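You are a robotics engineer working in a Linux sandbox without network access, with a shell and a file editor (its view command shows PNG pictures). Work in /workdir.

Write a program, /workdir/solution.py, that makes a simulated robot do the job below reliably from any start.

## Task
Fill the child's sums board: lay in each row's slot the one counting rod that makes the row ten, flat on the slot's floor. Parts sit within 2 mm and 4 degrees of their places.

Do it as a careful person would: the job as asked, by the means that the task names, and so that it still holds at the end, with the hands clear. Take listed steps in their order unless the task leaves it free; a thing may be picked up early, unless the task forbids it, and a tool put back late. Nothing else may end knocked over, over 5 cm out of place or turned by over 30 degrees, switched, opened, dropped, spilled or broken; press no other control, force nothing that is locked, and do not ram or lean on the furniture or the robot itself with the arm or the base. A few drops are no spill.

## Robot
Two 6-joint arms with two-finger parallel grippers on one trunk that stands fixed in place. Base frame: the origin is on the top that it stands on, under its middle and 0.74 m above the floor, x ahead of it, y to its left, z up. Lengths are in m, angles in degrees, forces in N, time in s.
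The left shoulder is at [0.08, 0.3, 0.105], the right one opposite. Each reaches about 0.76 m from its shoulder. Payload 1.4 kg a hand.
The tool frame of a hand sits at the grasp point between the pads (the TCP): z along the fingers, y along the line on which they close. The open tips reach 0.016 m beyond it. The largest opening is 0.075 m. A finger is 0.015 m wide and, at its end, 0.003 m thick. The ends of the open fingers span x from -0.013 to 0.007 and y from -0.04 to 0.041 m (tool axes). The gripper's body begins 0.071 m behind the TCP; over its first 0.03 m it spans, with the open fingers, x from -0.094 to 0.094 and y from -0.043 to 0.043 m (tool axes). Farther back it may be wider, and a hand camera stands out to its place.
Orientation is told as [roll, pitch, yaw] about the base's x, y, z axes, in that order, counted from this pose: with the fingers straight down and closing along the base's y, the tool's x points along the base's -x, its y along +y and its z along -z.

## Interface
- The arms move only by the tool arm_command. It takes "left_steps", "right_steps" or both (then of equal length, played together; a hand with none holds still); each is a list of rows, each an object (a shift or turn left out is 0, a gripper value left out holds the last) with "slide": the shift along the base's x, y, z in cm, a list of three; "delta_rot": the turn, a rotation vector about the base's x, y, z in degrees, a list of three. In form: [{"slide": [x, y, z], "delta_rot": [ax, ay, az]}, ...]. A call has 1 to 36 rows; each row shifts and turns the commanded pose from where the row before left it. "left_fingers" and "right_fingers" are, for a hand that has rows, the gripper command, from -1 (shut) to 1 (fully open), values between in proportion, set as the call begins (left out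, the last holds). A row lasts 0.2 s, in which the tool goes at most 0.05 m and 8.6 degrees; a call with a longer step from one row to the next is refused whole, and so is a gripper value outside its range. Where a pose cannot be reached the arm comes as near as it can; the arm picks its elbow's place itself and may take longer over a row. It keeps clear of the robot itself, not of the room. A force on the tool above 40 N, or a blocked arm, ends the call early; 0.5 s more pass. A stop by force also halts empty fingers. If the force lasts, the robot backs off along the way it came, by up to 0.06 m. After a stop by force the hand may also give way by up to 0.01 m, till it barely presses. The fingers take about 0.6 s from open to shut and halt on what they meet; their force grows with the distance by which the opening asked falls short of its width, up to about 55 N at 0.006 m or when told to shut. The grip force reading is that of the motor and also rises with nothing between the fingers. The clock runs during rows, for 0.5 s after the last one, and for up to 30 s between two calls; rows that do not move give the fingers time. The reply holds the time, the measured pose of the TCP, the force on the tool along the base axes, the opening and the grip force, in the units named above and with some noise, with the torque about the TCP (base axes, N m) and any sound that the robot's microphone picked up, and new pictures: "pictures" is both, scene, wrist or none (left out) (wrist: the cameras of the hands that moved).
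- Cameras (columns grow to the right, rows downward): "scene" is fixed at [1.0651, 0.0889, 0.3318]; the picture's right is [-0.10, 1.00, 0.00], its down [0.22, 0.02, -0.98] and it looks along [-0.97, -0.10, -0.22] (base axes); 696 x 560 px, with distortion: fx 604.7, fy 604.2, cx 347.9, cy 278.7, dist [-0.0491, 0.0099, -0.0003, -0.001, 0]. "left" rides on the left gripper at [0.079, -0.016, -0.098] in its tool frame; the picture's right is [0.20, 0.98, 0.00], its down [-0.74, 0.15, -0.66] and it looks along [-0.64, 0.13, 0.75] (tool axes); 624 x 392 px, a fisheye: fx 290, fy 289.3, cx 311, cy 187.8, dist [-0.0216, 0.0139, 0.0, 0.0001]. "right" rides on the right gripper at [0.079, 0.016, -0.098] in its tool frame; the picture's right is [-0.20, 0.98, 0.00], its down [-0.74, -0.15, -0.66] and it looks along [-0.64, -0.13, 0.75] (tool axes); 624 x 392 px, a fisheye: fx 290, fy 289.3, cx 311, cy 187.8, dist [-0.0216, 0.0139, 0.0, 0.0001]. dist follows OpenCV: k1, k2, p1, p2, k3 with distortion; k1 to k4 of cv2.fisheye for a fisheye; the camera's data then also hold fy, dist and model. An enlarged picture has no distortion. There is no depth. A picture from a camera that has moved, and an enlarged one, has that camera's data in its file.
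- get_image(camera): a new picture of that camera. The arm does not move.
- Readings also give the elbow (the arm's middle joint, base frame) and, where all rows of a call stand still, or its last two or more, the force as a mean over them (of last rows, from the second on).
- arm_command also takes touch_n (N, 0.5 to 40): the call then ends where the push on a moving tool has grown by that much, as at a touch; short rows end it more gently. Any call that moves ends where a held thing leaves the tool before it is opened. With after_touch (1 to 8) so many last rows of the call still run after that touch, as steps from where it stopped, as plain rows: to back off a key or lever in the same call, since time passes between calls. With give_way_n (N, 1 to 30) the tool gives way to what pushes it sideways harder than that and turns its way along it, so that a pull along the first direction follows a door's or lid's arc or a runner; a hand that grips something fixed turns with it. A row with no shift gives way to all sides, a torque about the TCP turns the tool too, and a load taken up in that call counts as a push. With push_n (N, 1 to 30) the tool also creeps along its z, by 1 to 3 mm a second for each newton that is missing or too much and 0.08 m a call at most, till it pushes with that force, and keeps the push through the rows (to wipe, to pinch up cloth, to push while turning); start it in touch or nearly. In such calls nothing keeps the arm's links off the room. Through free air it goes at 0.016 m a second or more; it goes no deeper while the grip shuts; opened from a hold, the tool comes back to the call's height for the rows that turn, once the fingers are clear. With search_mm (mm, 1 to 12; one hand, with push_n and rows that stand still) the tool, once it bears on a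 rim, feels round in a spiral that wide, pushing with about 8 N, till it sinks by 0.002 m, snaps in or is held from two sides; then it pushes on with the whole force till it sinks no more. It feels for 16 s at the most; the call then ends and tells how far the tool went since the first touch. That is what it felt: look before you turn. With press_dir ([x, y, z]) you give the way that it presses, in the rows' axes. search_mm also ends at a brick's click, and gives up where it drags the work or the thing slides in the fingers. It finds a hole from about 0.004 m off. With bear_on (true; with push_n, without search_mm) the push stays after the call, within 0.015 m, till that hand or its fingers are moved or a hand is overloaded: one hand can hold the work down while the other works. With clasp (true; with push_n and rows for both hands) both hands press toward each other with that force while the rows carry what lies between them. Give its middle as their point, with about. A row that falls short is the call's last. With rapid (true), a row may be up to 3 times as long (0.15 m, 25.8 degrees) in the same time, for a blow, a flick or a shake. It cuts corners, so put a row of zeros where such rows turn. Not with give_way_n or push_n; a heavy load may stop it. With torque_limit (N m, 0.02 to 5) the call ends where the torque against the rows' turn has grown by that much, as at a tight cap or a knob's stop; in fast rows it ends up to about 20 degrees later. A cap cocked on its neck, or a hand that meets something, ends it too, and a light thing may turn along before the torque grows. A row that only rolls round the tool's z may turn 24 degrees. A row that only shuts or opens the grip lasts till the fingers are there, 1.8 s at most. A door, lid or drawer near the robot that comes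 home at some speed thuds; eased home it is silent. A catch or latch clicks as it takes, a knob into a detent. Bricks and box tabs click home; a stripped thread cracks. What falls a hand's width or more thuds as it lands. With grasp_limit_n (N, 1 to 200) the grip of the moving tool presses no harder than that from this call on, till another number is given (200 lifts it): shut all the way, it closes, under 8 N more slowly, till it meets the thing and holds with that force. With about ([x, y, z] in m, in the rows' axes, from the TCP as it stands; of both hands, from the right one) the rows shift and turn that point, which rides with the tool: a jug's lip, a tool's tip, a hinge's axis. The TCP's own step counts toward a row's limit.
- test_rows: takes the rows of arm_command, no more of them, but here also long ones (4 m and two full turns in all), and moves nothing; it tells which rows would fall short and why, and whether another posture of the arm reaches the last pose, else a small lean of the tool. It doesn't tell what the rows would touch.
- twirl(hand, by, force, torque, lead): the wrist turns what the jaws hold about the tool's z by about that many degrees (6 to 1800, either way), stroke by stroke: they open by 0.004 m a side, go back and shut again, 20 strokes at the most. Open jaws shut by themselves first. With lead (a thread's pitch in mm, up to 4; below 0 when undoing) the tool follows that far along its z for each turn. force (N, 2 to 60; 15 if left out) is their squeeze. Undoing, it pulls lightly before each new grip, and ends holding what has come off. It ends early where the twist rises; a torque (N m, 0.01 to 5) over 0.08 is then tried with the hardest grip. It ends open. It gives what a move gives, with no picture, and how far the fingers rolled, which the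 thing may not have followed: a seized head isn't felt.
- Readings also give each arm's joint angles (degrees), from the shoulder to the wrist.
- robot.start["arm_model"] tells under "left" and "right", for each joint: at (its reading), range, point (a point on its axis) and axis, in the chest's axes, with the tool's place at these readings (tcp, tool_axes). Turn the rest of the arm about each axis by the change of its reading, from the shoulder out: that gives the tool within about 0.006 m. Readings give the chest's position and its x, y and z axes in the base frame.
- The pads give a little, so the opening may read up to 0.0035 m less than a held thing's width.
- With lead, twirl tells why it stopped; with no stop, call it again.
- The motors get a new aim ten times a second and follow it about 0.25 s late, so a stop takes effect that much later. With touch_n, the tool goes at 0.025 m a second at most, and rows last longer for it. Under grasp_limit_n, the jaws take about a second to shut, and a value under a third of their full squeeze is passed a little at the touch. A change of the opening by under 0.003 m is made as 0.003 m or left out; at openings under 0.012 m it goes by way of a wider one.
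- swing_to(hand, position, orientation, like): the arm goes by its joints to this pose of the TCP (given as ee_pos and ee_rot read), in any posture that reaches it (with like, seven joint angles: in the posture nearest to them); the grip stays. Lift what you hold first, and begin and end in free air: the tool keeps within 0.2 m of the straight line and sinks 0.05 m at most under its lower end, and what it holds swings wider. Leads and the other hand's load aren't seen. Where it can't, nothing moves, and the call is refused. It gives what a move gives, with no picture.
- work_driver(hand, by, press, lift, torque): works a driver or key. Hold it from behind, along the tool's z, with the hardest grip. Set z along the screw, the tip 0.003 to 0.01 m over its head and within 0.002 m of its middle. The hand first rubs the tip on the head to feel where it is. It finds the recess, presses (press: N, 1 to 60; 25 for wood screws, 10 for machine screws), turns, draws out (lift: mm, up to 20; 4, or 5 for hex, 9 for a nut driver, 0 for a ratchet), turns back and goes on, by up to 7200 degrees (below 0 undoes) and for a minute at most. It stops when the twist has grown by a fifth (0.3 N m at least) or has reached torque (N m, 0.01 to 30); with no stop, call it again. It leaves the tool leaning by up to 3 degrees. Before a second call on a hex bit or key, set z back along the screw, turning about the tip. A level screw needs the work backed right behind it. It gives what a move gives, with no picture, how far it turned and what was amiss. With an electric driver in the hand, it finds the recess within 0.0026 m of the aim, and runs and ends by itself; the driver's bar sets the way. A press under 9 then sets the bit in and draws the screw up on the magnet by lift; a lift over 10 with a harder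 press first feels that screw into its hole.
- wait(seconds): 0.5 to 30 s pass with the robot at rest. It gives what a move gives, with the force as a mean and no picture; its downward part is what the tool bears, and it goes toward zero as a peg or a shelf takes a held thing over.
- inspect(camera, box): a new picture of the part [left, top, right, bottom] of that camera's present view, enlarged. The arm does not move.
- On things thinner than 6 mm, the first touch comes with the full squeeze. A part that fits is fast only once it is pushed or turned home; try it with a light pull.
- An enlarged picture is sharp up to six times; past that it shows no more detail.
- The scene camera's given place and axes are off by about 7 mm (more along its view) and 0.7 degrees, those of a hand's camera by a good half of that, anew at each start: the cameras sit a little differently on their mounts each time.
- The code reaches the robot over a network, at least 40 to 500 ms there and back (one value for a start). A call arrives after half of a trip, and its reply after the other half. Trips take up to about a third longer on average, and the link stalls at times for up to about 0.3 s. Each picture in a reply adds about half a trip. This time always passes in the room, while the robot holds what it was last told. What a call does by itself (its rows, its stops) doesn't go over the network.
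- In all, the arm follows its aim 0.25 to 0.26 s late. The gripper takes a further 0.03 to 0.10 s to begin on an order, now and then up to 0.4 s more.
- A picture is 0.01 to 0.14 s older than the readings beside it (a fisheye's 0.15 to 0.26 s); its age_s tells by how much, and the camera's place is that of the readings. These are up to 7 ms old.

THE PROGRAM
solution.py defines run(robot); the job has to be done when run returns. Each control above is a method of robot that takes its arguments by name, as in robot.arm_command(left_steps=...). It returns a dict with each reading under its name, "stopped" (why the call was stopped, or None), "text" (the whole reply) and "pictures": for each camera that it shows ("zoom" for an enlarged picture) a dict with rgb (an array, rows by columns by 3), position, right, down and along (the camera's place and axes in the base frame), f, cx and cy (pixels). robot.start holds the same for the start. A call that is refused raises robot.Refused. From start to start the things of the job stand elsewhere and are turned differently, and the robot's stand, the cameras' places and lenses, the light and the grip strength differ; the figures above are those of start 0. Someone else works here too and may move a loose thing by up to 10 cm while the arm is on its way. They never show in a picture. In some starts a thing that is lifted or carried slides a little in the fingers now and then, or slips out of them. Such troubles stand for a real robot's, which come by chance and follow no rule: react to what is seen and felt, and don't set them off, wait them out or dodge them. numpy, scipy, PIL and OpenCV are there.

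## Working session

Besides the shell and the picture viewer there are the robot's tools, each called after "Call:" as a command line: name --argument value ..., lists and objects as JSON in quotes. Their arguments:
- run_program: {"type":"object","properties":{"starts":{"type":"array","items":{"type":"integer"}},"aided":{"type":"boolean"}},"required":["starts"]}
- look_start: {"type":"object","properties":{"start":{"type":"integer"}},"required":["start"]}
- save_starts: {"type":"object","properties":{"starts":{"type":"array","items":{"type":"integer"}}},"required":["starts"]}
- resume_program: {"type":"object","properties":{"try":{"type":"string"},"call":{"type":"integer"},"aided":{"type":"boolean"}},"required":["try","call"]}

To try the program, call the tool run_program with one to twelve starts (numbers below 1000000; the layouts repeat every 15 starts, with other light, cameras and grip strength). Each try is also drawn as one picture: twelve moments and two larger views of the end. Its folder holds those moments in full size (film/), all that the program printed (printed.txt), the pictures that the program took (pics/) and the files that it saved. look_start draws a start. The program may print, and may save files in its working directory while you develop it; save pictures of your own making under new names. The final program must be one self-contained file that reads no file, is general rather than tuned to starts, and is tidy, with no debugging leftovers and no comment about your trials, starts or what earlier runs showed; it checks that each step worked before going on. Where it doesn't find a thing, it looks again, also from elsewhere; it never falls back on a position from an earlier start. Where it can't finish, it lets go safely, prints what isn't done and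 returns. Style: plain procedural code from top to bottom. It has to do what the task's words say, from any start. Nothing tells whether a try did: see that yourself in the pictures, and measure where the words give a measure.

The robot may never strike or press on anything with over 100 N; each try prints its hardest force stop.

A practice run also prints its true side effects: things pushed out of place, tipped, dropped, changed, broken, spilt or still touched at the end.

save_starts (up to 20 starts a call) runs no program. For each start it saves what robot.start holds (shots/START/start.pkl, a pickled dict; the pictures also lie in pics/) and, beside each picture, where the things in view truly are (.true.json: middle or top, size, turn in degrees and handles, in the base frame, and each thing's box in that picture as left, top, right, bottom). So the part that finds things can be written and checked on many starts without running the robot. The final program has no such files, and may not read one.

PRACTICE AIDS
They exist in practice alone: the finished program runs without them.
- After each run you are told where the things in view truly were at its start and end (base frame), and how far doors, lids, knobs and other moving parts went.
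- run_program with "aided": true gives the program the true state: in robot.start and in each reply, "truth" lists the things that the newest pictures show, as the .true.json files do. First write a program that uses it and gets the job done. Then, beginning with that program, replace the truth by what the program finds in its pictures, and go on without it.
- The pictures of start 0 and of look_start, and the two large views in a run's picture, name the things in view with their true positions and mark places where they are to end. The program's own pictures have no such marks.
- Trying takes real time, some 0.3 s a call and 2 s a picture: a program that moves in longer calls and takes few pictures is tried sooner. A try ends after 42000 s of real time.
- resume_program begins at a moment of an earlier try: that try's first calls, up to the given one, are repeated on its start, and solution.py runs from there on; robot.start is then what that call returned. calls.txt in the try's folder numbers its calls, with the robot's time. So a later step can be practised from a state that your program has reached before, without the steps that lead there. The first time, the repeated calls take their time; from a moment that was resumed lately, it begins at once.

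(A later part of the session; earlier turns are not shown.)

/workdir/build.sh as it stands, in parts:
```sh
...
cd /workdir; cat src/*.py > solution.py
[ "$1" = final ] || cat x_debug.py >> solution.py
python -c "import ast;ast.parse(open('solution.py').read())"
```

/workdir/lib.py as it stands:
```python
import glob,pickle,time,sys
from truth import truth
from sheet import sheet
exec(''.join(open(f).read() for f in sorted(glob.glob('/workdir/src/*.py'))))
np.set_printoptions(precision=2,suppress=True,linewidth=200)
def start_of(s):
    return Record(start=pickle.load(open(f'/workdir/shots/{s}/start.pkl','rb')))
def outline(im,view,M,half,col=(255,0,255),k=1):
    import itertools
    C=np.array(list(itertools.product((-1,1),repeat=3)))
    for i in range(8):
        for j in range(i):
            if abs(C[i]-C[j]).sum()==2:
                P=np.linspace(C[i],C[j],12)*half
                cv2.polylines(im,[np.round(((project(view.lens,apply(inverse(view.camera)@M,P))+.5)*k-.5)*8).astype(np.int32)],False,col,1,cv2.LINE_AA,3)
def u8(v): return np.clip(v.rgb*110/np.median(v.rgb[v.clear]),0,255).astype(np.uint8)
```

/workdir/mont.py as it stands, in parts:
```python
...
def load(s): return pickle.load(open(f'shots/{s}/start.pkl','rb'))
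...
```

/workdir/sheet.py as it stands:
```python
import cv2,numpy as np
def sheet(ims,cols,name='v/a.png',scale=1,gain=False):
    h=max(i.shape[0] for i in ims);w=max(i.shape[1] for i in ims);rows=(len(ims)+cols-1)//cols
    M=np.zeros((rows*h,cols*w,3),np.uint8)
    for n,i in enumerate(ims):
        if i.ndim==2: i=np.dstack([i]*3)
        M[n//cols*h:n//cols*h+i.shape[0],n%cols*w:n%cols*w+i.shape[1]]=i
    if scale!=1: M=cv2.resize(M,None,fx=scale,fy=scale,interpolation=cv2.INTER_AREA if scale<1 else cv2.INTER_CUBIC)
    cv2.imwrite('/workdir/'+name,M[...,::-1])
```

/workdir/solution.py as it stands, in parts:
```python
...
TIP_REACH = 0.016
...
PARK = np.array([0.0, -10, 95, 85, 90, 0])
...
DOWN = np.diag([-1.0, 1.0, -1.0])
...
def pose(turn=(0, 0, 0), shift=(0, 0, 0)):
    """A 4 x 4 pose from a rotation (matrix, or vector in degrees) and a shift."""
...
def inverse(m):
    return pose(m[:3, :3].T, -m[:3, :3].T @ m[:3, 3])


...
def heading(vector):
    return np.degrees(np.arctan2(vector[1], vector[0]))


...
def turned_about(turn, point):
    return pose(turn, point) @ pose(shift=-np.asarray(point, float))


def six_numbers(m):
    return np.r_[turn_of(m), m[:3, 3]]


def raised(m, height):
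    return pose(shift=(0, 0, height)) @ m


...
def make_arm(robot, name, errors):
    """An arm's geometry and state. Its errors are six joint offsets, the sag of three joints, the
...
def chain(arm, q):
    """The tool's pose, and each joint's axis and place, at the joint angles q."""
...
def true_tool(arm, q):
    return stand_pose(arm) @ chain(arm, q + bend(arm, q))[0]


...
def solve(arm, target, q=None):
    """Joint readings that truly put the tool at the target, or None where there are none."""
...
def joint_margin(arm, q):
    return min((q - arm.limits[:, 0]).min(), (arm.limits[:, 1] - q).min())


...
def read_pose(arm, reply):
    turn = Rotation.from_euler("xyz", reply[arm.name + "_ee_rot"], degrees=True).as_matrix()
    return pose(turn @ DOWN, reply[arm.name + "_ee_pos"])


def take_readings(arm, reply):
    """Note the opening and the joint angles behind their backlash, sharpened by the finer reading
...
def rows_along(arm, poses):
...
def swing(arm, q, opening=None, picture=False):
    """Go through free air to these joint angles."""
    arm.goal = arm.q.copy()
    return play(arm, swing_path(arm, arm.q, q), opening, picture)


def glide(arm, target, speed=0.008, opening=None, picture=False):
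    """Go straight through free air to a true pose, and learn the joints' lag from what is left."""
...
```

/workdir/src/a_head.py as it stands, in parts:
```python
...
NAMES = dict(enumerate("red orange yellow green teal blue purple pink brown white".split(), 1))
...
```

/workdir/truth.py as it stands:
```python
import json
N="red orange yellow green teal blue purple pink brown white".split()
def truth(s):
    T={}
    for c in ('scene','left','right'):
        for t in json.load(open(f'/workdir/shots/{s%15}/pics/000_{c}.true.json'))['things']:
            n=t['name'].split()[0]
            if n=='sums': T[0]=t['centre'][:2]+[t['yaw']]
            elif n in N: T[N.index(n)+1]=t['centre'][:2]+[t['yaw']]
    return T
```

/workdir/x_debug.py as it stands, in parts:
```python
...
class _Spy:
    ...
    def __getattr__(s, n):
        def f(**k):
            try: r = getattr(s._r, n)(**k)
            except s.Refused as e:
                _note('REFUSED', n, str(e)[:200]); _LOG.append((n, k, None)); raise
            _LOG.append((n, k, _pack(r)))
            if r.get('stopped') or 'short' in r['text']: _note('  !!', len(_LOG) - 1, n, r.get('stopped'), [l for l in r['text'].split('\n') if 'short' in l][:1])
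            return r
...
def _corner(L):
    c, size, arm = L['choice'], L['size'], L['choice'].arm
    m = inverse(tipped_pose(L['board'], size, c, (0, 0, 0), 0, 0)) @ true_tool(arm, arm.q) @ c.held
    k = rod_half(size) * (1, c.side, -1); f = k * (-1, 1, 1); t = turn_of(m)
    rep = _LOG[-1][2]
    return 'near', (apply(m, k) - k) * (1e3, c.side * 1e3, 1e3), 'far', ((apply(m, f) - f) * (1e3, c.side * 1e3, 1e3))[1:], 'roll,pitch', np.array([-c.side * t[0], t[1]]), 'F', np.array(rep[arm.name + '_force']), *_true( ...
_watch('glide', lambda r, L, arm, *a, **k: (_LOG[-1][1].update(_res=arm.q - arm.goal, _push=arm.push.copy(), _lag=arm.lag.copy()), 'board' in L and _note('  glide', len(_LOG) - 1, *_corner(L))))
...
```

```bash
cd /workdir && grep -v held runs/009_start0/notes.txt | sed 's/, /,/g;s/roll,pitch/rp/' | cut -c1-150 | awk '/ROD (9|8|6|2)/{s=1} /ROD (10|7|5|4|3|1) /{s=0} !s'
```

```text
find 14 [1,2,3,4,5,6,7,8,9,10] missing [] fingers [5,5]
ROD 10 15 ('right',0.8,'turn',180,180,'pitch',0,'reach',0.055,'side',-1)
 took 10 22 (16.9,[0.0,0.1,-0.4,-1.3,-0.2,-1.1])
  glide 24 near [-3.7,-6.0,4.7] far [-5.3,13.4] rp [14.6,2.8] F [-0.4,-0.1,0.4] TRUE [-2,-3,15] 3 14 15
  bear 25 near [-3.0,-4.9,-3.3] far [-3.9,4.3] rp [14.9,2.4] F [1.0,0.5,2.8] TRUE [-3,-3,7] -3 4 15
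  bear 26 near [-3.5,-4.0,-4.3] far [-3.5,3.7] rp [14.7,2.6] F [-1.5,-0.3,8.9] TRUE [-3,-3,7] -4 4 15
  bear 27 near [2.8,-2.5,-5.9] far [-2.0,0.1] rp [14.3,1.9] F [0.9,8.1,3.3] TRUE [0,-2,5] -4 0 15
  bear 28 near [5.4,-3.7,-2.8] far [-4.9,-5.7] rp [14.4,-1.0] F [-2.3,0.5,5.3] TRUE [0,-2,5] -4 0 15
  bear 29 near [3.2,2.4,-6.8] far [2.6,-8.6] rp [14.1,-0.6] F [8.1,4.3,6.1] TRUE [0,2,2] -7 -3 15
  bear 30 near [0.8,4.2,-6.8] far [5.0,-8.2] rp [-0.9,-0.4] F [-0.8,-1.2,7.9] TRUE [0,0,0] -7 -7 0
  bear 31 near [0.7,1.0,-7.0] far [0.8,-7.0] rp [-0.5,-0.0] F [-0.7,1.4,-0.2] TRUE [0,0,0] -7 -7 0
ROD 7 74 ('right',1.9,'turn',180,180,'pitch',0,'reach',0.055,'side',-1)
 took 7 75 None
  !! 77 test_rows None ['left hand would fall short: row 6,7,8,9,10,11,12,13,14,15,16 (row 6: the arm would meet the other arm; short by 0.045 m and 5
  !! 78 test_rows None ['left hand would fall short: row 6,7,8 (row 6: the arm would meet the other arm; short by 0.045 m and 5.0 degrees; another pos
  !! 79 test_rows None ['left hand would fall short: row 6,7,8,9 (row 6: the arm would meet the other arm; short by 0.066 m and 8.0 degrees; another p
  !! 80 test_rows None ['left hand would fall short: row 6,7,8 (row 6: the arm would meet the other arm; short by 0.066 m and 8.0 degrees; another pos
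  !! 81 test_rows None ['left hand would fall short: row 6,7,8 (row 6: the arm would meet the other arm; short by 0.016 m and 2.0 degrees; another pos
  !! 82 test_rows None ['left hand would fall short: row 6,7,8 (row 6: the arm would meet the other arm; short by 0.016 m and 2.0 degrees; another pos
  !! 83 test_rows None ['left hand would fall short: row 6,7,8,9,10,11 (row 6: the arm would meet the other arm; short by 0.029 m and 4.0 degrees; ano
  !! 84 test_rows None ['left hand would fall short: row 6,7,8,9 (row 6: the arm would meet the other arm; short by 0.029 m and 4.0 degrees; another p
  !! 85 test_rows None ['left hand would fall short: row 6,7,8,9,10 (row 6: the arm would meet the other arm; short by 0.034 m and 4.0 degrees; anothe
  !! 86 test_rows None ['left hand would fall short: row 6,7,8 (row 6: the arm would meet the other arm; short by 0.034 m and 4.0 degrees; another pos
ROD 7 87 ('right',10.3,'turn',180,180,'pitch',0,'reach',0.055,'side',-1)
 took 7 93 (16.9,[-0.0,-0.6,0.1,1.0,-0.0,-0.8])
  glide 95 near [-6.3,-4.9,7.4] far [-3.8,14.8] rp [15.1,3.4] F [0.0,-0.1,0.8] TRUE [-5,-1,20] 7 18 15
  bear 96 near [-4.4,-4.3,-3.8] far [-2.9,3.2] rp [15.0,3.3] F [-0.3,-1.0,1.9] TRUE [-4,0,9] -4 7 15
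  bear 97 near [-4.7,-3.5,-4.6] far [-2.3,2.6] rp [14.8,3.3] F [-0.1,-0.2,4.9] TRUE [-4,0,9] -4 7 15
  bear 98 near [2.0,-2.2,-5.5] far [-1.3,-0.2] rp [14.7,2.5] F [-2.0,5.0,3.9] TRUE [0,1,8] -4 6 15
  bear 99 near [3.8,-2.2,-6.6] far [-3.0,-8.5] rp [14.0,-0.9] F [-0.4,-1.4,2.6] TRUE [0,2,2] -7 -2 14
  bear 100 near [2.3,1.2,-7.5] far [1.3,-8.5] rp [14.0,-0.4] F [6.5,2.3,3.2] TRUE [0,2,2] -7 -2 15
  bear 101 near [-0.6,5.0,-8.4] far [5.6,-8.0] rp [-1.3,0.2] F [-0.7,-3.8,6.0] TRUE [0,1,0] -7 -7 1
  bear 102 near [-0.5,1.1,-7.4] far [0.9,-6.5] rp [-0.8,0.4] F [-0.6,0.5,-0.5] TRUE [0,0,1] -6 -6 1
ROD 5 158 None
 took 5 158 None
  !! 159 test_rows None ["left hand would fall short: row 7 (row 7: the arm would meet the robot's body; short by 0.039 m and 0.0 degrees; another pos
  !! 160 test_rows None ["left hand would fall short: row 7 (row 7: the arm would meet the robot's body; short by 0.039 m and 0.0 degrees; another pos
  !! 161 test_rows None ['left hand would fall short: row 6,7,8 (row 6: the arm would meet the other arm; short by 0.006 m and 1.0 degrees; another po
  !! 162 test_rows None ['left hand would fall short: row 6,7,8 (row 6: the arm would meet the other arm; short by 0.006 m and 1.0 degrees; another po
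  !! 163 test_rows None ["left hand would fall short: row 7 (row 7: the arm would meet the robot's body; short by 0.023 m and 0.0 degrees; another pos
  !! 164 test_rows None ["left hand would fall short: row 7 (row 7: the arm would meet the robot's body; short by 0.023 m and 0.0 degrees; another pos
  !! 165 test_rows None ['left hand would fall short: row 6,7,8 (row 6: the arm would meet the other arm; short by 0.021 m and 2.0 degrees; another po
  !! 166 test_rows None ['left hand would fall short: row 6,7,8 (row 6: the arm would meet the other arm; short by 0.021 m and 2.0 degrees; another po
  !! 167 test_rows None ['left hand would fall short: row 7 (row 7: the arm would meet the other arm; short by 0.046 m and 0.0 degrees; another postur
  !! 168 test_rows None ['left hand would fall short: row 7 (row 7: the arm would meet the other arm; short by 0.046 m and 0.0 degrees; another postur
  !! 169 test_rows None ["left hand would fall short: row 7 (row 7: the arm would meet the robot's body; short by 0.016 m and 0.0 degrees; another pos
  !! 170 test_rows None ["left hand would fall short: row 7 (row 7: the arm would meet the robot's body; short by 0.016 m and 0.0 degrees; another pos
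  !! 171 test_rows None ["right hand would fall short: row 6 (row 6: the arm would meet the robot's body; short by 0.019 m and 0.0 degrees; another po
  !! 172 test_rows None ['left hand would fall short: row 6,7,8 (row 6: the arm would meet the other arm; short by 0.014 m and 1.0 degrees; another po
  !! 173 test_rows None ['left hand would fall short: row 6,7,8 (row 6: the arm would meet the other arm; short by 0.014 m and 1.0 degrees; another po
  !! 174 test_rows None ["right hand would fall short: row 5 (row 5: the arm would meet the robot's body; short by 0.03 m and 0.0 degrees; another pos
  !! 175 test_rows None ["right hand would fall short: row 5 (row 5: the arm would meet the robot's body; short by 0.03 m and 0.0 degrees; another pos
  !! 176 test_rows None ['left hand would fall short: row 6,7,8,9 (row 6: the arm would meet the other arm; short by 0.041 m and 4.0 degrees; another 
  !! 177 test_rows None ['left hand would fall short: row 6,7,8 (row 6: the arm would meet the other arm; short by 0.041 m and 4.0 degrees; another po
  !! 178 test_rows None ["right hand would fall short: row 5 (row 5: the arm would meet the robot's body; short by 0.041 m and 0.0 degrees; another po
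  !! 179 test_rows None ["right hand would fall short: row 5 (row 5: the arm would meet the robot's body; short by 0.041 m and 0.0 degrees; another po
  !! 180 test_rows None ["right hand would fall short: row 5 (row 5: the arm would meet the robot's body; short by 0.045 m and 0.0 degrees; another po
  !! 181 test_rows None ["right hand would fall short: row 5 (row 5: the arm would meet the robot's body; short by 0.045 m and 0.0 degrees; another po
  !! 182 test_rows None ["right hand would fall short: row 6 (row 6: the arm would meet the robot's body; short by 0.042 m and 0.0 degrees; another po
  !! 183 test_rows None ["right hand would fall short: row 5 (row 5: the arm would meet the robot's body; short by 0.045 m and 0.0 degrees; another po
  !! 184 test_rows None ["right hand would fall short: row 5 (row 5: the arm would meet the robot's body; short by 0.045 m and 0.0 degrees; another po
  !! 185 test_rows None ["right hand would fall short: row 4,5,6 (row 4: the arm would meet the robot's body; short by 0.006 m and 3.0 degrees; anothe
  !! 186 test_rows None ["right hand would fall short: row 4,5,6 (row 4: the arm would meet the robot's body; short by 0.006 m and 3.0 degrees; anothe
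  !! 187 test_rows None ["right hand would fall short: row 5,6,7 (row 5: the arm would meet the robot's body; short by 0.013 m and 6.0 degrees; anothe
  !! 188 test_rows None ["right hand would fall short: row 5,6,7 (row 5: the arm would meet the robot's body; short by 0.013 m and 6.0 degrees; anothe
  !! 189 test_rows None ['left hand would fall short: row 6,7 (row 6: the arm would meet the other arm; short by 0.004 m and 0.0 degrees; another post
  !! 190 test_rows None ['left hand would fall short: row 6,7 (row 6: the arm would meet the other arm; short by 0.004 m and 0.0 degrees; another post
ROD 5 190 None
 took 5 190 None
  !! 191 test_rows None ["left hand would fall short: row 7 (row 7: the arm would meet the robot's body; short by 0.039 m and 0.0 degrees; another pos
  !! 192 test_rows None ["left hand would fall short: row 7 (row 7: the arm would meet the robot's body; short by 0.039 m and 0.0 degrees; another pos
  !! 193 test_rows None ['left hand would fall short: row 6,7,8 (row 6: the arm would meet the other arm; short by 0.006 m and 1.0 degrees; another po
  !! 194 test_rows None ['left hand would fall short: row 6,7,8 (row 6: the arm would meet the other arm; short by 0.006 m and 1.0 degrees; another po
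  !! 195 test_rows None ["left hand would fall short: row 7 (row 7: the arm would meet the robot's body; short by 0.023 m and 0.0 degrees; another pos
  !! 196 test_rows None ["left hand would fall short: row 7 (row 7: the arm would meet the robot's body; short by 0.023 m and 0.0 degrees; another pos
  !! 197 test_rows None ['left hand would fall short: row 6,7,8 (row 6: the arm would meet the other arm; short by 0.021 m and 2.0 degrees; another po
  !! 198 test_rows None ['left hand would fall short: row 6,7,8 (row 6: the arm would meet the other arm; short by 0.021 m and 2.0 degrees; another po
  !! 199 test_rows None ['left hand would fall short: row 7 (row 7: the arm would meet the other arm; short by 0.046 m and 0.0 degrees; another postur
  !! 200 test_rows None ['left hand would fall short: row 7 (row 7: the arm would meet the other arm; short by 0.046 m and 0.0 degrees; another postur
  !! 201 test_rows None ["left hand would fall short: row 7 (row 7: the arm would meet the robot's body; short by 0.016 m and 0.0 degrees; another pos
  !! 202 test_rows None ["left hand would fall short: row 7 (row 7: the arm would meet the robot's body; short by 0.016 m and 0.0 degrees; another pos
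  !! 203 test_rows None ["right hand would fall short: row 6 (row 6: the arm would meet the robot's body; short by 0.019 m and 0.0 degrees; another po
  !! 204 test_rows None ['left hand would fall short: row 6,7,8 (row 6: the arm would meet the other arm; short by 0.014 m and 1.0 degrees; another po
  !! 205 test_rows None ['left hand would fall short: row 6,7,8 (row 6: the arm would meet the other arm; short by 0.014 m and 1.0 degrees; another po
  !! 206 test_rows None ["right hand would fall short: row 5 (row 5: the arm would meet the robot's body; short by 0.03 m and 0.0 degrees; another pos
  !! 207 test_rows None ["right hand would fall short: row 5 (row 5: the arm would meet the robot's body; short by 0.03 m and 0.0 degrees; another pos
  !! 208 test_rows None ['left hand would fall short: row 6,7,8,9 (row 6: the arm would meet the other arm; short by 0.041 m and 4.0 degrees; another 
  !! 209 test_rows None ['left hand would fall short: row 6,7,8 (row 6: the arm would meet the other arm; short by 0.041 m and 4.0 degrees; another po
  !! 210 test_rows None ["right hand would fall short: row 5 (row 5: the arm would meet the robot's body; short by 0.041 m and 0.0 degrees; another po
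  !! 211 test_rows None ["right hand would fall short: row 5 (row 5: the arm would meet the robot's body; short by 0.041 m and 0.0 degrees; another po
  !! 212 test_rows None ["right hand would fall short: row 5 (row 5: the arm would meet the robot's body; short by 0.045 m and 0.0 degrees; another po
  !! 213 test_rows None ["right hand would fall short: row 5 (row 5: the arm would meet the robot's body; short by 0.045 m and 0.0 degrees; another po
  !! 214 test_rows None ["right hand would fall short: row 6 (row 6: the arm would meet the robot's body; short by 0.042 m and 0.0 degrees; another po
  !! 215 test_rows None ["right hand would fall short: row 5 (row 5: the arm would meet the robot's body; short by 0.045 m and 0.0 degrees; another po
  !! 216 test_rows None ["right hand would fall short: row 5 (row 5: the arm would meet the robot's body; short by 0.045 m and 0.0 degrees; another po
  !! 217 test_rows None ["right hand would fall short: row 4,5,6 (row 4: the arm would meet the robot's body; short by 0.006 m and 3.0 degrees; anothe
  !! 218 test_rows None ["right hand would fall short: row 4,5,6 (row 4: the arm would meet the robot's body; short by 0.006 m and 3.0 degrees; anothe
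  !! 219 test_rows None ["right hand would fall short: row 5,6,7 (row 5: the arm would meet the robot's body; short by 0.013 m and 6.0 degrees; anothe
  !! 220 test_rows None ["right hand would fall short: row 5,6,7 (row 5: the arm would meet the robot's body; short by 0.013 m and 6.0 degrees; anothe
  !! 221 test_rows None ['left hand would fall short: row 6,7 (row 6: the arm would meet the other arm; short by 0.004 m and 0.0 degrees; another post
  !! 222 test_rows None ['left hand would fall short: row 6,7 (row 6: the arm would meet the other arm; short by 0.004 m and 0.0 degrees; another post
ROD 5 222 None
 took 5 222 None
ROD 4 223 ('right',0.0,'turn',180,180,'pitch',0,'reach',0.036,'side',-1)
 took 4 228 (16.9,[0.0,-0.0,0.1,1.3,0.1,-0.7])
  glide 230 near [-5.3,-5.4,5.6] far [-4.9,10.9] rp [15.0,4.3] F [-0.2,0.7,0.4] TRUE [-4,0,17] 5 15 16
  glide 231 near [-4.0,-5.8,6.0] far [-5.1,10.9] rp [15.0,4.0] F [-0.8,-3.1,-0.8] TRUE [-2,-5,19] 8 17 16
  glide 232 near [-5.0,-5.3,3.8] far [-4.8,8.7] rp [15.0,4.0] F [-0.2,1.0,1.2] TRUE [-5,-1,16] 4 13 16
  bear 233 near [-4.7,-4.2,-4.3] far [-3.7,0.8] rp [15.0,4.1] F [0.3,2.0,3.2] TRUE [-2,0,7] -4 5 16
  bear 234 near [-4.6,-3.7,-5.4] far [-3.3,-0.5] rp [14.9,4.0] F [-0.9,-1.6,4.2] TRUE [-2,0,7] -4 5 16
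  bear 235 near [1.6,-3.4,-5.3] far [-3.2,-0.9] rp [14.9,3.6] F [0.1,6.9,4.2] TRUE [1,0,7] -4 5 15
  bear 236 near [1.9,-4.1,-4.9] far [-4.4,-5.4] rp [14.5,-0.4] F [0.4,-1.3,2.4] TRUE [1,0,5] -4 0 14
  bear 237 near [0.0,1.0,-5.5] far [0.7,-5.7] rp [14.1,-0.2] F [5.7,1.4,2.8] TRUE [0,2,4] -5 0 15
  bear 238 near [-1.4,4.5,-8.6] far [4.7,-8.5] rp [-1.1,0.1] F [0.9,-2.3,6.5] TRUE [1,1,0] -7 -7 1
  bear 239 near [-0.8,0.6,-7.1] far [0.5,-6.7] rp [-0.5,0.3] F [0.4,1.9,-2.0] TRUE [1,0,1] -6 -5 0
ROD 3 243 ('right',2.5,'turn',180,180,'pitch',-8,'reach',0.026999999999999996,'side',-1)
 took 3 248 (16.9,[-0.0,0.1,0.1,0.5,0.2,-0.9])
  glide 250 near [-4.3,-5.1,5.1] far [-4.4,9.5] rp [15.1,4.8] F [0.2,-0.3,0.9] TRUE [-2,0,17] 6 14 16
  bear 251 near [-3.7,-4.4,-5.2] far [-3.7,-1.2] rp [14.9,4.3] F [-0.8,1.2,3.9] TRUE [-1,1,7] -4 4 15
  bear 252 near [-3.0,-2.9,-6.2] far [-2.7,-2.2] rp [14.8,4.2] F [0.5,1.5,7.2] TRUE [-1,1,7] -4 4 15
  bear 253 near [1.9,-3.8,-8.7] far [-3.8,-4.9] rp [14.8,4.1] F [-0.4,7.3,1.2] TRUE [1,2,5] -6 2 15
  bear 254 near [2.2,-3.8,-7.2] far [-3.9,-7.5] rp [14.3,-0.3] F [-0.8,0.2,2.2] TRUE [1,2,4] -5 -1 14
  bear 255 near [0.6,-0.2,-6.9] far [-0.3,-7.0] rp [13.9,-0.2] F [6.2,-0.3,0.7] TRUE [1,1,4] -5 -1 14
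  bear 256 near [-0.7,4.0,-8.7] far [4.1,-8.8] rp [-1.2,-0.1] F [0.5,-3.1,6.9] TRUE [1,0,1] -6 -5 1
  bear 257 near [-0.4,1.1,-8.3] far [0.9,-8.4] rp [-1.0,-0.1] F [-0.4,-0.1,-2.3] TRUE [1,-1,2] -5 -5 1
ROD 1 281 ('right',0.0,'turn',90,180,'pitch',0,'reach',0.009,'side',-1)
 took 1 286 (16.9,[0.0,0.1,0.0,-2.1,0.0,0.4])
  glide 288 near [-4.4,-5.0,4.2] far [-4.6,7.2] rp [14.9,9.7] F [-0.6,1.1,0.8] TRUE [-1,-2,14] 4 10 18
  bear 289 near [-4.8,-4.8,-2.8] far [-4.4,0.2] rp [14.9,9.8] F [0.5,0.2,4.7] TRUE [-3,-2,8] -3 4 18
  bear 290 near [-3.7,-4.8,-4.6] far [-4.4,-1.6] rp [14.9,9.7] F [0.0,-0.1,8.1] TRUE [-2,-2,8] -3 4 18
  bear 291 near [2.7,-5.2,-5.6] far [-4.8,-2.7] rp [15.1,9.5] F [-1.2,7.0,4.8] TRUE [2,-2,7] -4 3 18
  bear 292 near [3.1,-5.0,-5.2] far [-5.1,-5.5] rp [15.0,-0.8] F [-1.1,0.8,3.7] TRUE [1,-2,5] -4 0 15
  bear 293 near [1.3,1.7,-6.0] far [1.6,-6.2] rp [14.0,-0.6] F [4.3,-4.1,1.4] TRUE [0,1,4] -5 -1 14
  bear 294 near [0.2,5.3,-8.6] far [5.2,-8.7] rp [-1.1,-0.4] F [0.6,-0.6,10.6] TRUE [0,0,1] -6 -6 1
  bear 295 near [0.5,0.8,-7.3] far [0.7,-7.5] rp [-0.7,-0.4] F [-0.3,0.3,-1.2] TRUE [0,-1,2] -5 -5 0
```

```bash
cd /workdir && python - <<'E'
s=open('x_debug.py').read()
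s=s.replace("if r.get('stopped') or 'short' in r['text']:","if n != 'test_rows' and (r.get('stopped') or 'short' in r['text']):")
open('x_debug.py','w').write(s)
E
cat > t_c.py <<'E'
from lib import *
for s in range(15):
    T=truth(s);o=[]
    for k in NAMES:
        if k not in T: o.append(f'{k}?');continue
        p=np.array(T[k][:2]);d=[np.linalg.norm(p-b) for b in((.08,.3),(.08,-.3),(0,0))]
        if min(d[:2])<.19 or d[2]<.17 or min(d[:2])>.5: o.append(f"{k}:({p[0]:.2f},{p[1]:.2f},{T[k][2]:.0f}) "+'LRP'[np.argmin(d)]+f'{min(d):.2f}')
    print(s,np.round(T[0],2),'; '.join(o))
E
python t_c.py; python -c "
import pickle
L=pickle.load(open('/workdir/runs/009_start0/log.pkl','rb'))
for i in (159,161,171,185): print(L[i][2]['text'],len(list(L[i][1].values())[0]))
print(L[159][2].keys())"
```

```text
0 [ 0.26  0.02 88.  ] 3:(0.05,0.14,58) P0.15; 5:(0.13,-0.18,102) R0.13; 7:(0.20,-0.19,84) R0.16; 9:(0.21,0.30,98) L0.14
1 [ 0.31  0.26 58.  ] 5:(0.06,0.10,16) P0.12; 7:(0.15,0.03,62) P0.15
2 [ 0.33  0.24 53.  ] 5:(0.06,0.11,18) P0.12; 7:(0.11,0.06,48) P0.13
3 [ 0.31  0.2  56.  ] 5:(0.04,0.16,13) L0.15; 7:(0.11,0.06,44) P0.13; 8:(0.58,0.28,72) L0.50; 10:(0.12,-0.04,30) P0.13
4 [ 0.32  0.3  75.  ] 5:(0.09,0.11,80) P0.14
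5 [ 0.26  0.08 89.  ] 3:(0.18,0.33,90) L0.11; 5:(0.09,-0.10,61) P0.14; 7:(0.21,-0.16,84) R0.19; 9:(0.25,0.37,91) L0.18
6 [ 0.24  0.02 90.  ] 1:(0.15,-0.14,79) R0.18; 3:(0.03,0.15,111) P0.15; 5:(0.18,-0.21,82) R0.14; 7:(0.22,-0.26,84) R0.14; 9:(0.21,0.29,79) L0.13
7 [ 0.25  0.01 86.  ] 1:(0.15,-0.18,73) R0.14; 3:(0.15,0.20,71) L0.12; 5:(0.04,-0.14,88) P0.14; 7:(0.20,-0.22,97) R0.14; 9:(0.22,0.30,84) L0.14
8 [ 0.33  0.22 50.  ] 4:(0.14,-0.02,59) P0.15; 5:(0.06,0.12,66) P0.13; 7:(0.12,0.07,47) P0.14; 8:(0.59,0.32,68) L0.51
9 [ 0.3   0.21 78.  ] 1:(0.13,0.08,57) P0.15; 3:(0.13,0.44,42) L0.15; 5:(0.01,0.14,50) P0.14; 7:(0.16,-0.04,90) P0.16
10 [ 0.25 -0.02 90.  ] 3:(0.02,0.15,107) P0.15; 5:(0.23,-0.32,85) R0.15; 6:(0.24,0.21,88) L0.19; 7:(0.14,-0.24,88) R0.09; 9:(0.16,0.22,77) L0.12
11 [ 0.28  0.01 89.  ] 3:(0.05,0.15,50) L0.15; 5:(0.11,-0.19,94) R0.11; 7:(0.23,-0.27,99) R0.15; 9:(0.23,0.26,77) L0.15
12 [ 0.23 -0.01 83.  ] 3:(0.12,0.19,48) L0.12; 5:(-0.00,-0.14,120) P0.14; 7:(0.17,-0.24,81) R0.11; 9:(0.23,0.22,71) L0.17; 10:(0.21,-0.33,74) R0.14
13 [ 0.3  0.3 89. ] 3:(0.09,0.46,81) L0.16; 5:(0.06,0.12,106) P0.14
14 [ 0.25 -0.07 82.  ] 3:(0.17,0.16,62) L0.17; 5:(-0.01,-0.12,49) P0.12; 7:(0.13,-0.33,78) R0.06; 10:(0.23,-0.38,94) R0.17
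left hand would fall short: row 7 (row 7: the arm would meet the robot's body; short by 0.039 m and 0.0 degrees; another posture of the arm reaches the last pose) 14
left hand would fall short: row 6, 7, 8 (row 6: the arm would meet the other arm; short by 0.006 m and 1.0 degrees; another posture of the arm reaches the last pose) 14
right hand would fall short: row 6 (row 6: the arm would meet the robot's body; short by 0.019 m and 0.0 degrees; another posture of the arm reaches the last pose) 13
right hand would fall short: row 4, 5, 6 (row 4: the arm would meet the robot's body; short by 0.006 m and 3.0 degrees; another posture of the arm reaches the last pose) 11
dict_keys(['stopped', 'text', 'left hand would fall short', 'truth', 'pictures'])
```

View /workdir/start0/pics/000_scene.png

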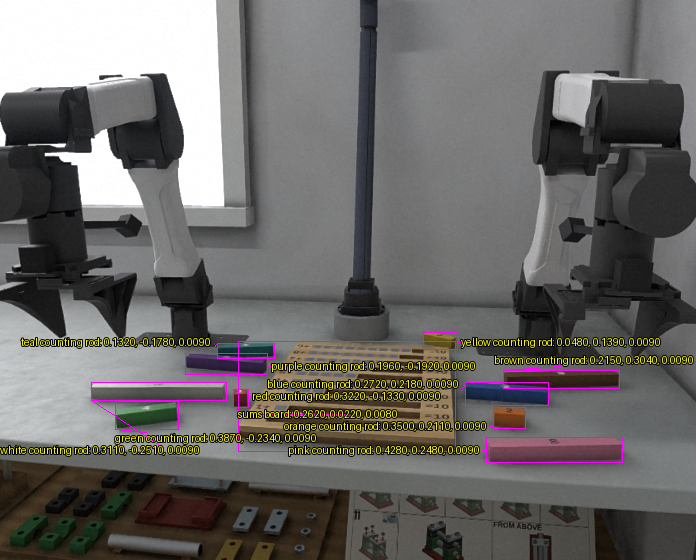

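```bash
cd /workdir && python -c "
from lib import *
a=make_arm(start_of(0),'right',np.zeros(17));print(a.limits,a.points,a.axes)
for q in (PARK,np.array([0,-10,55,85,90,0.]),np.array([0,-20,60,85,90,0.])): t,ax,p=chain(a,q);print(t[:3,3],p[2:4])
" && cat > x_probe.py <<'E'

import pickle, re
def run(robot):
    arms=[make_arm(robot,n,np.zeros(17)) for n in('left','right')];L,R=arms;out=[]
    HIGH=np.array([0,-15,55,85,90,0.])
    def tool_at(p,head,lean,lean_dir):
        t=pose((0,0,head),(*p,0.0075))@pose(np.diag([1.,-1,-1]))@pose(shift=(0,0,-TIP_REACH))
        d=np.radians(lean_dir)
        return turned_about((-lean*np.sin(d),lean*np.cos(d),0),(*p,0.0075))@t
    def probe(tag,arm,poses):
        qs=[];q=None
        for m in poses:
            q=solve(arm,m,q)
            if q is None or joint_margin(arm,q)<2: break
            qs.append(q)
        if len(qs)<3: return
        over=solve(arm,raised(poses[0],.06),qs[0]);over=qs[0] if over is None or joint_margin(arm,over)<2 else over
        path=[arm.q+(over-arm.q)*(n+1)/8 for n in range(8)]+qs
        try: r=robot.test_rows(**{arm.name+'_steps':rows_along(arm,[chain(arm,q)[0] for q in path])})
        except robot.Refused as e: out.append((tag,arm.name,qs,'REFUSED '+str(e)));return
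        out.append((tag,arm.name,qs,r['text']))
    swing(L,HIGH);swing(R,PARK)
    for az in(0,70,-40):
        u=np.array([np.cos(np.radians(az)),np.sin(np.radians(az))])
        for lean in(-15,0,10,20,30,40):
            for head in range(-120,121,30):
                probe(('own',az,lean,head),R,[tool_at(R.base+u*r,az+180+head,lean,az) for r in np.arange(.24,.03,-.008)])
    for az in(10,60,100,140):
        u=np.array([np.cos(np.radians(az)),np.sin(np.radians(az))])
        for lean in(0,15,30):
            for head in range(0,360,30):
                probe(('pole',az,lean,head),R,[tool_at(u*(1,-1)*r,head,lean,-az) for r in np.arange(.2,.02,-.008)])
    swing(R,HIGH);swing(L,PARK)
    for az in(-30,0,30,60,90,120):
        u=np.array([np.cos(np.radians(az)),np.sin(np.radians(az))])
        for lean in(10,20,30,40):
            for head in range(0,360,30):
                probe(('other',az,lean,head),L,[tool_at(R.base+u*r,head,lean,heading(L.base-R.base-u*.1)) for r in np.arange(.2,.03,-.008)])
    r=robot.get_image(camera='scene')
    pickle.dump((out,[a.q for a in arms]),open('probe.pkl','wb'))
    # does swing_to set the commanded pose?
    r=robot.wait(seconds=0.5);m=raised(read_pose(L,r),.02)
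    e=Rotation.from_matrix(m[:3,:3]@DOWN).as_euler('xyz',degrees=True)
    r=robot.swing_to(hand='left',position=m[:3,3].tolist(),orientation=e.tolist(),like=list(r['left_joint angles']))
    print(len(out),(six_numbers(inverse(m)@read_pose(L,r))*[1,1,1,1e3,1e3,1e3]).round(1))
    L.command=m;take_readings(L,r)
    for dz in(-.05,.03,-.03):
        glide(L,raised(true_tool(L,L.q),dz));print((L.q-L.goal).round(1))
E
cat src/[a-e]*.py x_probe.py > solution.py
```

```text
[[-148.  173.]
 [ -88.  118.]
 [   2.  175.]
 [ -88.   88.]
 [   2.  178.]
 [-118.  118.]] [[ 0.06 -0.3   0.06]
 [ 0.08 -0.3   0.11]
 [ 0.2  -0.3   0.34]
 [ 0.45 -0.3   0.36]
 [ 0.48 -0.3   0.29]
 [ 0.44 -0.3   0.26]] [[ 0.    0.    1.  ]
 [-0.01  1.    0.  ]
 [-0.01  1.    0.  ]
 [-0.01  1.    0.  ]
 [-1.   -0.01  0.04]
 [-0.04  0.01 -1.  ]]
[ 0.27 -0.3   0.2 ] [[ 0.03 -0.3   0.37]
 [ 0.27 -0.3   0.45]]
[ 0.32 -0.3   0.39] [[ 0.03 -0.3   0.37]
 [ 0.17 -0.3   0.58]]
[ 0.27 -0.3   0.41] [[-0.01 -0.3   0.35]
 [ 0.1  -0.3   0.58]]
```

Call:
run_program --starts '[0]' --aided true

```text
start 0: the program crashed; ended at 94 s after 376 calls; force stops 0; side effects: none; picture: runs/010_start0/film.png
truly, at the start (base frame, m): sums board middle [0.262, 0.022, 0.008], turned 88.0 degrees; red counting rod middle [0.322, -0.133, 0.009], turned 102.0 degrees; orange counting rod middle [0.35, 0.211, 0.009], turned 86.0 degrees; yellow counting rod middle [0.048, 0.139, 0.009], turned 58.0 degrees; green counting rod middle [0.387, -0.234, 0.009], turned 115.0 degrees; teal counting rod middle [0.132, -0.178, 0.009], turned 102.0 degrees; blue counting rod middle [0.272, 0.218, 0.009], turned 85.0 degrees; purple counting rod middle [0.196, -0.192, 0.009], turned 84.0 degrees; pink counting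 rod middle [0.428, 0.248, 0.009], turned 97.0 degrees; brown counting rod middle [0.215, 0.304, 0.009], turned 98.0 degrees; white counting rod middle [0.311, -0.251, 0.009], turned 97.0 degrees
truly, at the end (base frame, m): sums board middle [0.262, 0.022, 0.008], turned 88.0 degrees; red counting rod middle [0.322, -0.133, 0.009], turned 102.0 degrees; orange counting rod middle [0.35, 0.211, 0.009], turned 86.0 degrees; yellow counting rod middle [0.048, 0.139, 0.009], turned 58.0 degrees; green counting rod middle [0.387, -0.234, 0.009], turned 115.0 degrees; teal counting rod middle [0.132, -0.178, 0.009], turned 102.0 degrees; blue counting rod middle [0.272, 0.218, 0.009], turned 85.0 degrees; purple counting rod middle [0.196, -0.192, 0.009], turned 84.0 degrees; pink counting rod middle [0.428, 0.248, 0.009], turned 97.0 degrees; brown counting rod middle [0.215, 0.304, 0.009], turned 98.0 degrees; white counting rod middle [0.311, -0.251, 0.009], turned 97.0 degrees
Traceback (most recent call last):
  File "solution.py", line 1125, in run
    r=robot.swing_to(hand='left',position=m[:3,3].tolist(),orientation=e.tolist(),like=list(r['left_joint angles']))
Refused: it found no way there; nothing moved
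```

```bash
cd /workdir && cat > t_p.py <<'E'
from lib import *
import re,collections
out,_=pickle.load(open('runs/010_start0/probe.pkl','rb'))
T=collections.defaultdict(dict)
for tag,name,qs,text in out:
    r0={'own':.24}.get(tag[0],.2)
    m=re.search(r'short: row ([\d, ]+)\(row \d+: (.*?);',text)
    if 'REFUSED' in text: v='ref'
    elif not m: v=f'{(r0-.008*(len(qs)-1))*100:.0f}k'
    else:
        rows=[int(x) for x in m[1].replace(',',' ').split()];bad=[x-9 for x in rows if x>8]
        why='b' if 'body' in m[2] else 'o' if 'other' in m[2] else 's' if 'itself' in m[2] else '?'
        v=f'{(r0-.008*((min(bad) if bad else len(qs))-1))*100:.0f}'+(why if bad else 'k')+('*' if rows[0]<=8 else '')
    T[tag[:3]][tag[3]]=v
for k,row in T.items():
    hs=range(-120,121,30) if k[0]=='own' else range(0,360,30)
    print(k,' '.join(f"{row.get(h,'-'):>4}" for h in hs))
print(set(re.search(r'\(row \d+: (.*?);',t)[1] for *_,t in out if '(row' in t))
E
python t_p.py
```

```text
('own', 0, -15)  15b  14b  14b  14b  20b  19b  13b  14b  16b
('own', 0, 0)  15b  14b  12b   9b  16b  16b  12b  13b  15b
('own', 0, 10)  14b  12b  10b   7b  14b  14b  10b  11b  14b
('own', 0, 20)  12b  10b   9b   6b  12b  11b   9b  10b  12b
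('own', 0, 30)  10b   9b   8b   5b  10b   9b   8b   9b  10b
('own', 70, -15)  19b  18b  14b  14b  20b  19b  18b  18b  22b
('own', 70, 0)  17b  16b  13b  10b  16b  15b  16b  16b  18b
('own', 70, 10)  15b  15b  13b   9b  14b  14b  15b  15b  16b
('own', 70, 20)  14b  14b  12b   9b  12b  13b  14b  14b  15b
('own', 70, 30)  14b  14b  12b   8b  10b  13b  14b  14b  14b
('own', -40, -15)  20b  16b  15b  14b  20b  19b  13b  14b  16b
('own', -40, 0)  15b  14b  13b  12b  16b  16b  12b  13b  15b
('own', -40, 10)  14b  13b  11b  11b  14b  14b  10b  12b  14b
('own', -40, 20)  12b  12b  10b  10b  12b  11b  10b  10b  12b
('own', -40, 30)  10b  10b  10b  10b  10b   9b   8b   9b  10b
('pole', 10, 0)  12b    -    -    -    -   6b  11b   8b  10b  10b  13b  14b
('pole', 10, 15)    -    -    -    -  15k   6b   7b   7b  10b  10b  10b  11b
('pole', 10, 30)    -    -    -    -  10k   6b   5b   7b   9b   9b   9b   7b
('pole', 60, 0)  21b    -    -    -    -  21b  21b  10b  21b  21b  21b  21b
('pole', 60, 15) 21b*    -    -    - 21b* 21b*  21b  10b 21b* 21b*  21b 21b*
('pole', 60, 30)    -    -    - 21b* 21b* 21b* 21b*  21b 21b* 21b*  21b 21b*
('pole', 100, 0)  10b   9b  12k    -    -    -    -  21b  15b  16b  20b  21b
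('pole', 100, 15)  21b   8b  21b    -    -    -    -  21b  21b  11b  21b 21b*
('pole', 100, 30)    -    -    -    -    -    -    -    - 21b*  21b  18b 21b*
('pole', 140, 0) 21b* 21b* 21b*    -    -    -    - 21b* 21b* 21b* 21b* 21b*
('pole', 140, 15) 21b* 21b* 21b* 21b*    -    -    - 21b* 21b* 21b* 21b* 21b*
('pole', 140, 30) 21b* 21b* 21b* 21b*    -    -    -    - 21b* 21b* 21b* 21b*
('other', 0, 30)  17o  17o    -    -    -    -    -  15o    -    -    -    -
('other', 0, 40)  18o  16o  18o  14o  12o  12o  14o  15o    -    -    -    -
('other', 30, 10)  17o  15k    -    -    -    -  14k  15o    -    -    -    -
('other', 30, 20)  16o  15o  15o  15o  12o  11o   9o  13o    -    -    -    -
('other', 30, 30)  15o  15b  14b  15o  11b  10o   9o  10o    -    -    -    -
('other', 30, 40)  14o  15b  14b  14o  12b   9b   8o   7b    -    -    -    -
('other', 60, 10)  16b  16o  14o  16b  15b  14b  10b  10o    -    -    -    -
('other', 60, 20)  15b  15o  14b  15b  14b  14b  10b   8b    -    -    -    -
('other', 60, 30)  14b  13o  13b  14b  14b  14b  11b   7b    -    -    -    -
('other', 60, 40)  14b  10b  12b  14b  14b  14b  11b   6b    -    -    -    -
('other', 90, 10)  21b  17b  16b  14o  21b  17b  16b  15b    -    -    - 21b*
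('other', 90, 20) 21b*  21b  15b  20b 21b* 21b*  15b  21b    -    -    - 21b*
('other', 90, 30) 21b*  21b  21b  19b 21b* 21b*  15b  21b    -    -    - 21b*
('other', 90, 40) 21b* 21b*  21b  21b 21b* 21b* 21b* 21b*    -    -    - 21b*
('other', 120, 10) 21b* 21b* 21b* 21b*  15o  14o  16b    -    -    -    - 21b*
('other', 120, 20) 21b* 21b* 21b* 21b* 21b*  13o  15b    -    -    -    - 21b*
('other', 120, 30) 21b* 21b* 21b* 21b* 21b* 21b*  21b    -    -    -    - 21b*
('other', 120, 40) 21b* 21b* 21b* 21b* 21b* 21b* 21b*    -    -    -    - 21b*
{"the arm would meet the robot's body", 'the arm would meet the other arm'}
```

```bash
cd /workdir && python - <<'E'
s=open('x_probe.py').read()
a=s.index("    swing(L,HIGH);swing(R,PARK)");b=s.index("    pickle.dump")
s=s[:a]+'''    rng=np.random.default_rng(0);MID=np.array([0,5,85,75,90,0.])
    def many(kind,arm,centre,azs,n,r0):
        n+=len(out)
        for _ in range(20000):
            if len(out)>=n: break
            az=rng.uniform(*azs);u=np.array([np.cos(np.radians(az)),np.sin(np.radians(az))])
            head,lean,d=rng.uniform(0,360),rng.uniform(0,32),rng.uniform(0,360)
            ps=[tool_at(centre+u*r,head,lean,d) for r in np.arange(r0,r0-.165,-.006)]
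            if min(np.linalg.norm(ps[0][:2,3]-b) for b in(L.base,R.base,np.zeros(2)))<r0-.045: continue
            q=solve(arm,ps[18])
            if q is not None and joint_margin(arm,q)>3: probe((kind,az,lean,head),arm,ps)
    swing(L,HIGH,.032);swing(R,MID,.032)
    many('own',R,R.base,(-90,110),320,.205)
    many('pole',R,np.zeros(2),(-70,70),130,.19)
    swing(R,HIGH);swing(L,MID)
    many('other',L,R.base,(-20,90),200,.205)
    r=robot.inspect(camera='scene',box=[110,200,290,370])
    r=robot.inspect(camera='scene',box=[300,230,430,360])
'''+s[b:]
open('x_probe.py','w').write(s)
E
cat src/[a-e]*.py x_probe.py > solution.py
```

```text
(no output)
```

Call:
run_program --starts '[0]' --aided true

```text
start 0: the program ran to its end; ended at 182 s after 661 calls; force stops 0; side effects: none; picture: runs/011_start0/film.png
truly, at the start (base frame, m): sums board middle [0.262, 0.022, 0.008], turned 88.0 degrees; red counting rod middle [0.322, -0.133, 0.009], turned 102.0 degrees; orange counting rod middle [0.35, 0.211, 0.009], turned 86.0 degrees; yellow counting rod middle [0.048, 0.139, 0.009], turned 58.0 degrees; green counting rod middle [0.387, -0.234, 0.009], turned 115.0 degrees; teal counting rod middle [0.132, -0.178, 0.009], turned 102.0 degrees; blue counting rod middle [0.272, 0.218, 0.009], turned 85.0 degrees; purple counting rod middle [0.196, -0.192, 0.009], turned 84.0 degrees; pink counting rod middle [0.428, 0.248, 0.009], turned 97.0 degrees; brown counting rod middle [0.215, 0.304, 0.009], turned 98.0 degrees; white counting rod middle [0.311, -0.251, 0.009], turned 97.0 degrees
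truly, at the end (base frame, m): sums board middle [0.262, 0.022, 0.008], turned 88.0 degrees; red counting rod middle [0.322, -0.133, 0.009], turned 102.0 degrees; orange counting rod middle [0.35, 0.211, 0.009], turned 86.0 degrees; yellow counting rod middle [0.048, 0.139, 0.009], turned 58.0 degrees; green counting rod middle [0.387, -0.234, 0.009], turned 115.0 degrees; teal counting rod middle [0.132, -0.178, 0.009], turned 102.0 degrees; blue counting rod middle [0.272, 0.218, 0.009], turned 85.0 degrees; purple counting rod middle [0.196, -0.192, 0.009], turned 84.0 degrees; pink counting rod middle [0.428, 0.248, 0.009], turned 97.0 degrees; brown counting rod middle [0.215, 0.304, 0.009], turned 98.0 degrees; white counting rod middle [0.311, -0.251, 0.009], turned 97.0 degrees
650 [-0.  -0.7 -0.1  0.2  0.4 -0.9]
[-0.  -0.3  0.1  0.1 -0.1  0.4]
[ 0.   0.1  0.4 -0.2 -0.1  0.4]
[-0.   0.   0.1 -0.1  0.   0.5]
```

```bash
cd /workdir; ls runs/011_start0/pics; python -c "
from lib import *
f=sorted(glob.glob('runs/011_start0/pics/*zoom*.png'))
ims=[cv2.resize(cv2.imread(x)[...,::-1],(640,600)) for x in f]
sheet([np.clip(i*1.6,0,255).astype(np.uint8) for i in ims],2)"
```

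```text
000_left.json
000_left.png
000_right.json
000_right.png
000_scene.json
000_scene.png
684_zoom.json
684_zoom.png
685_zoom.json
685_zoom.png
```

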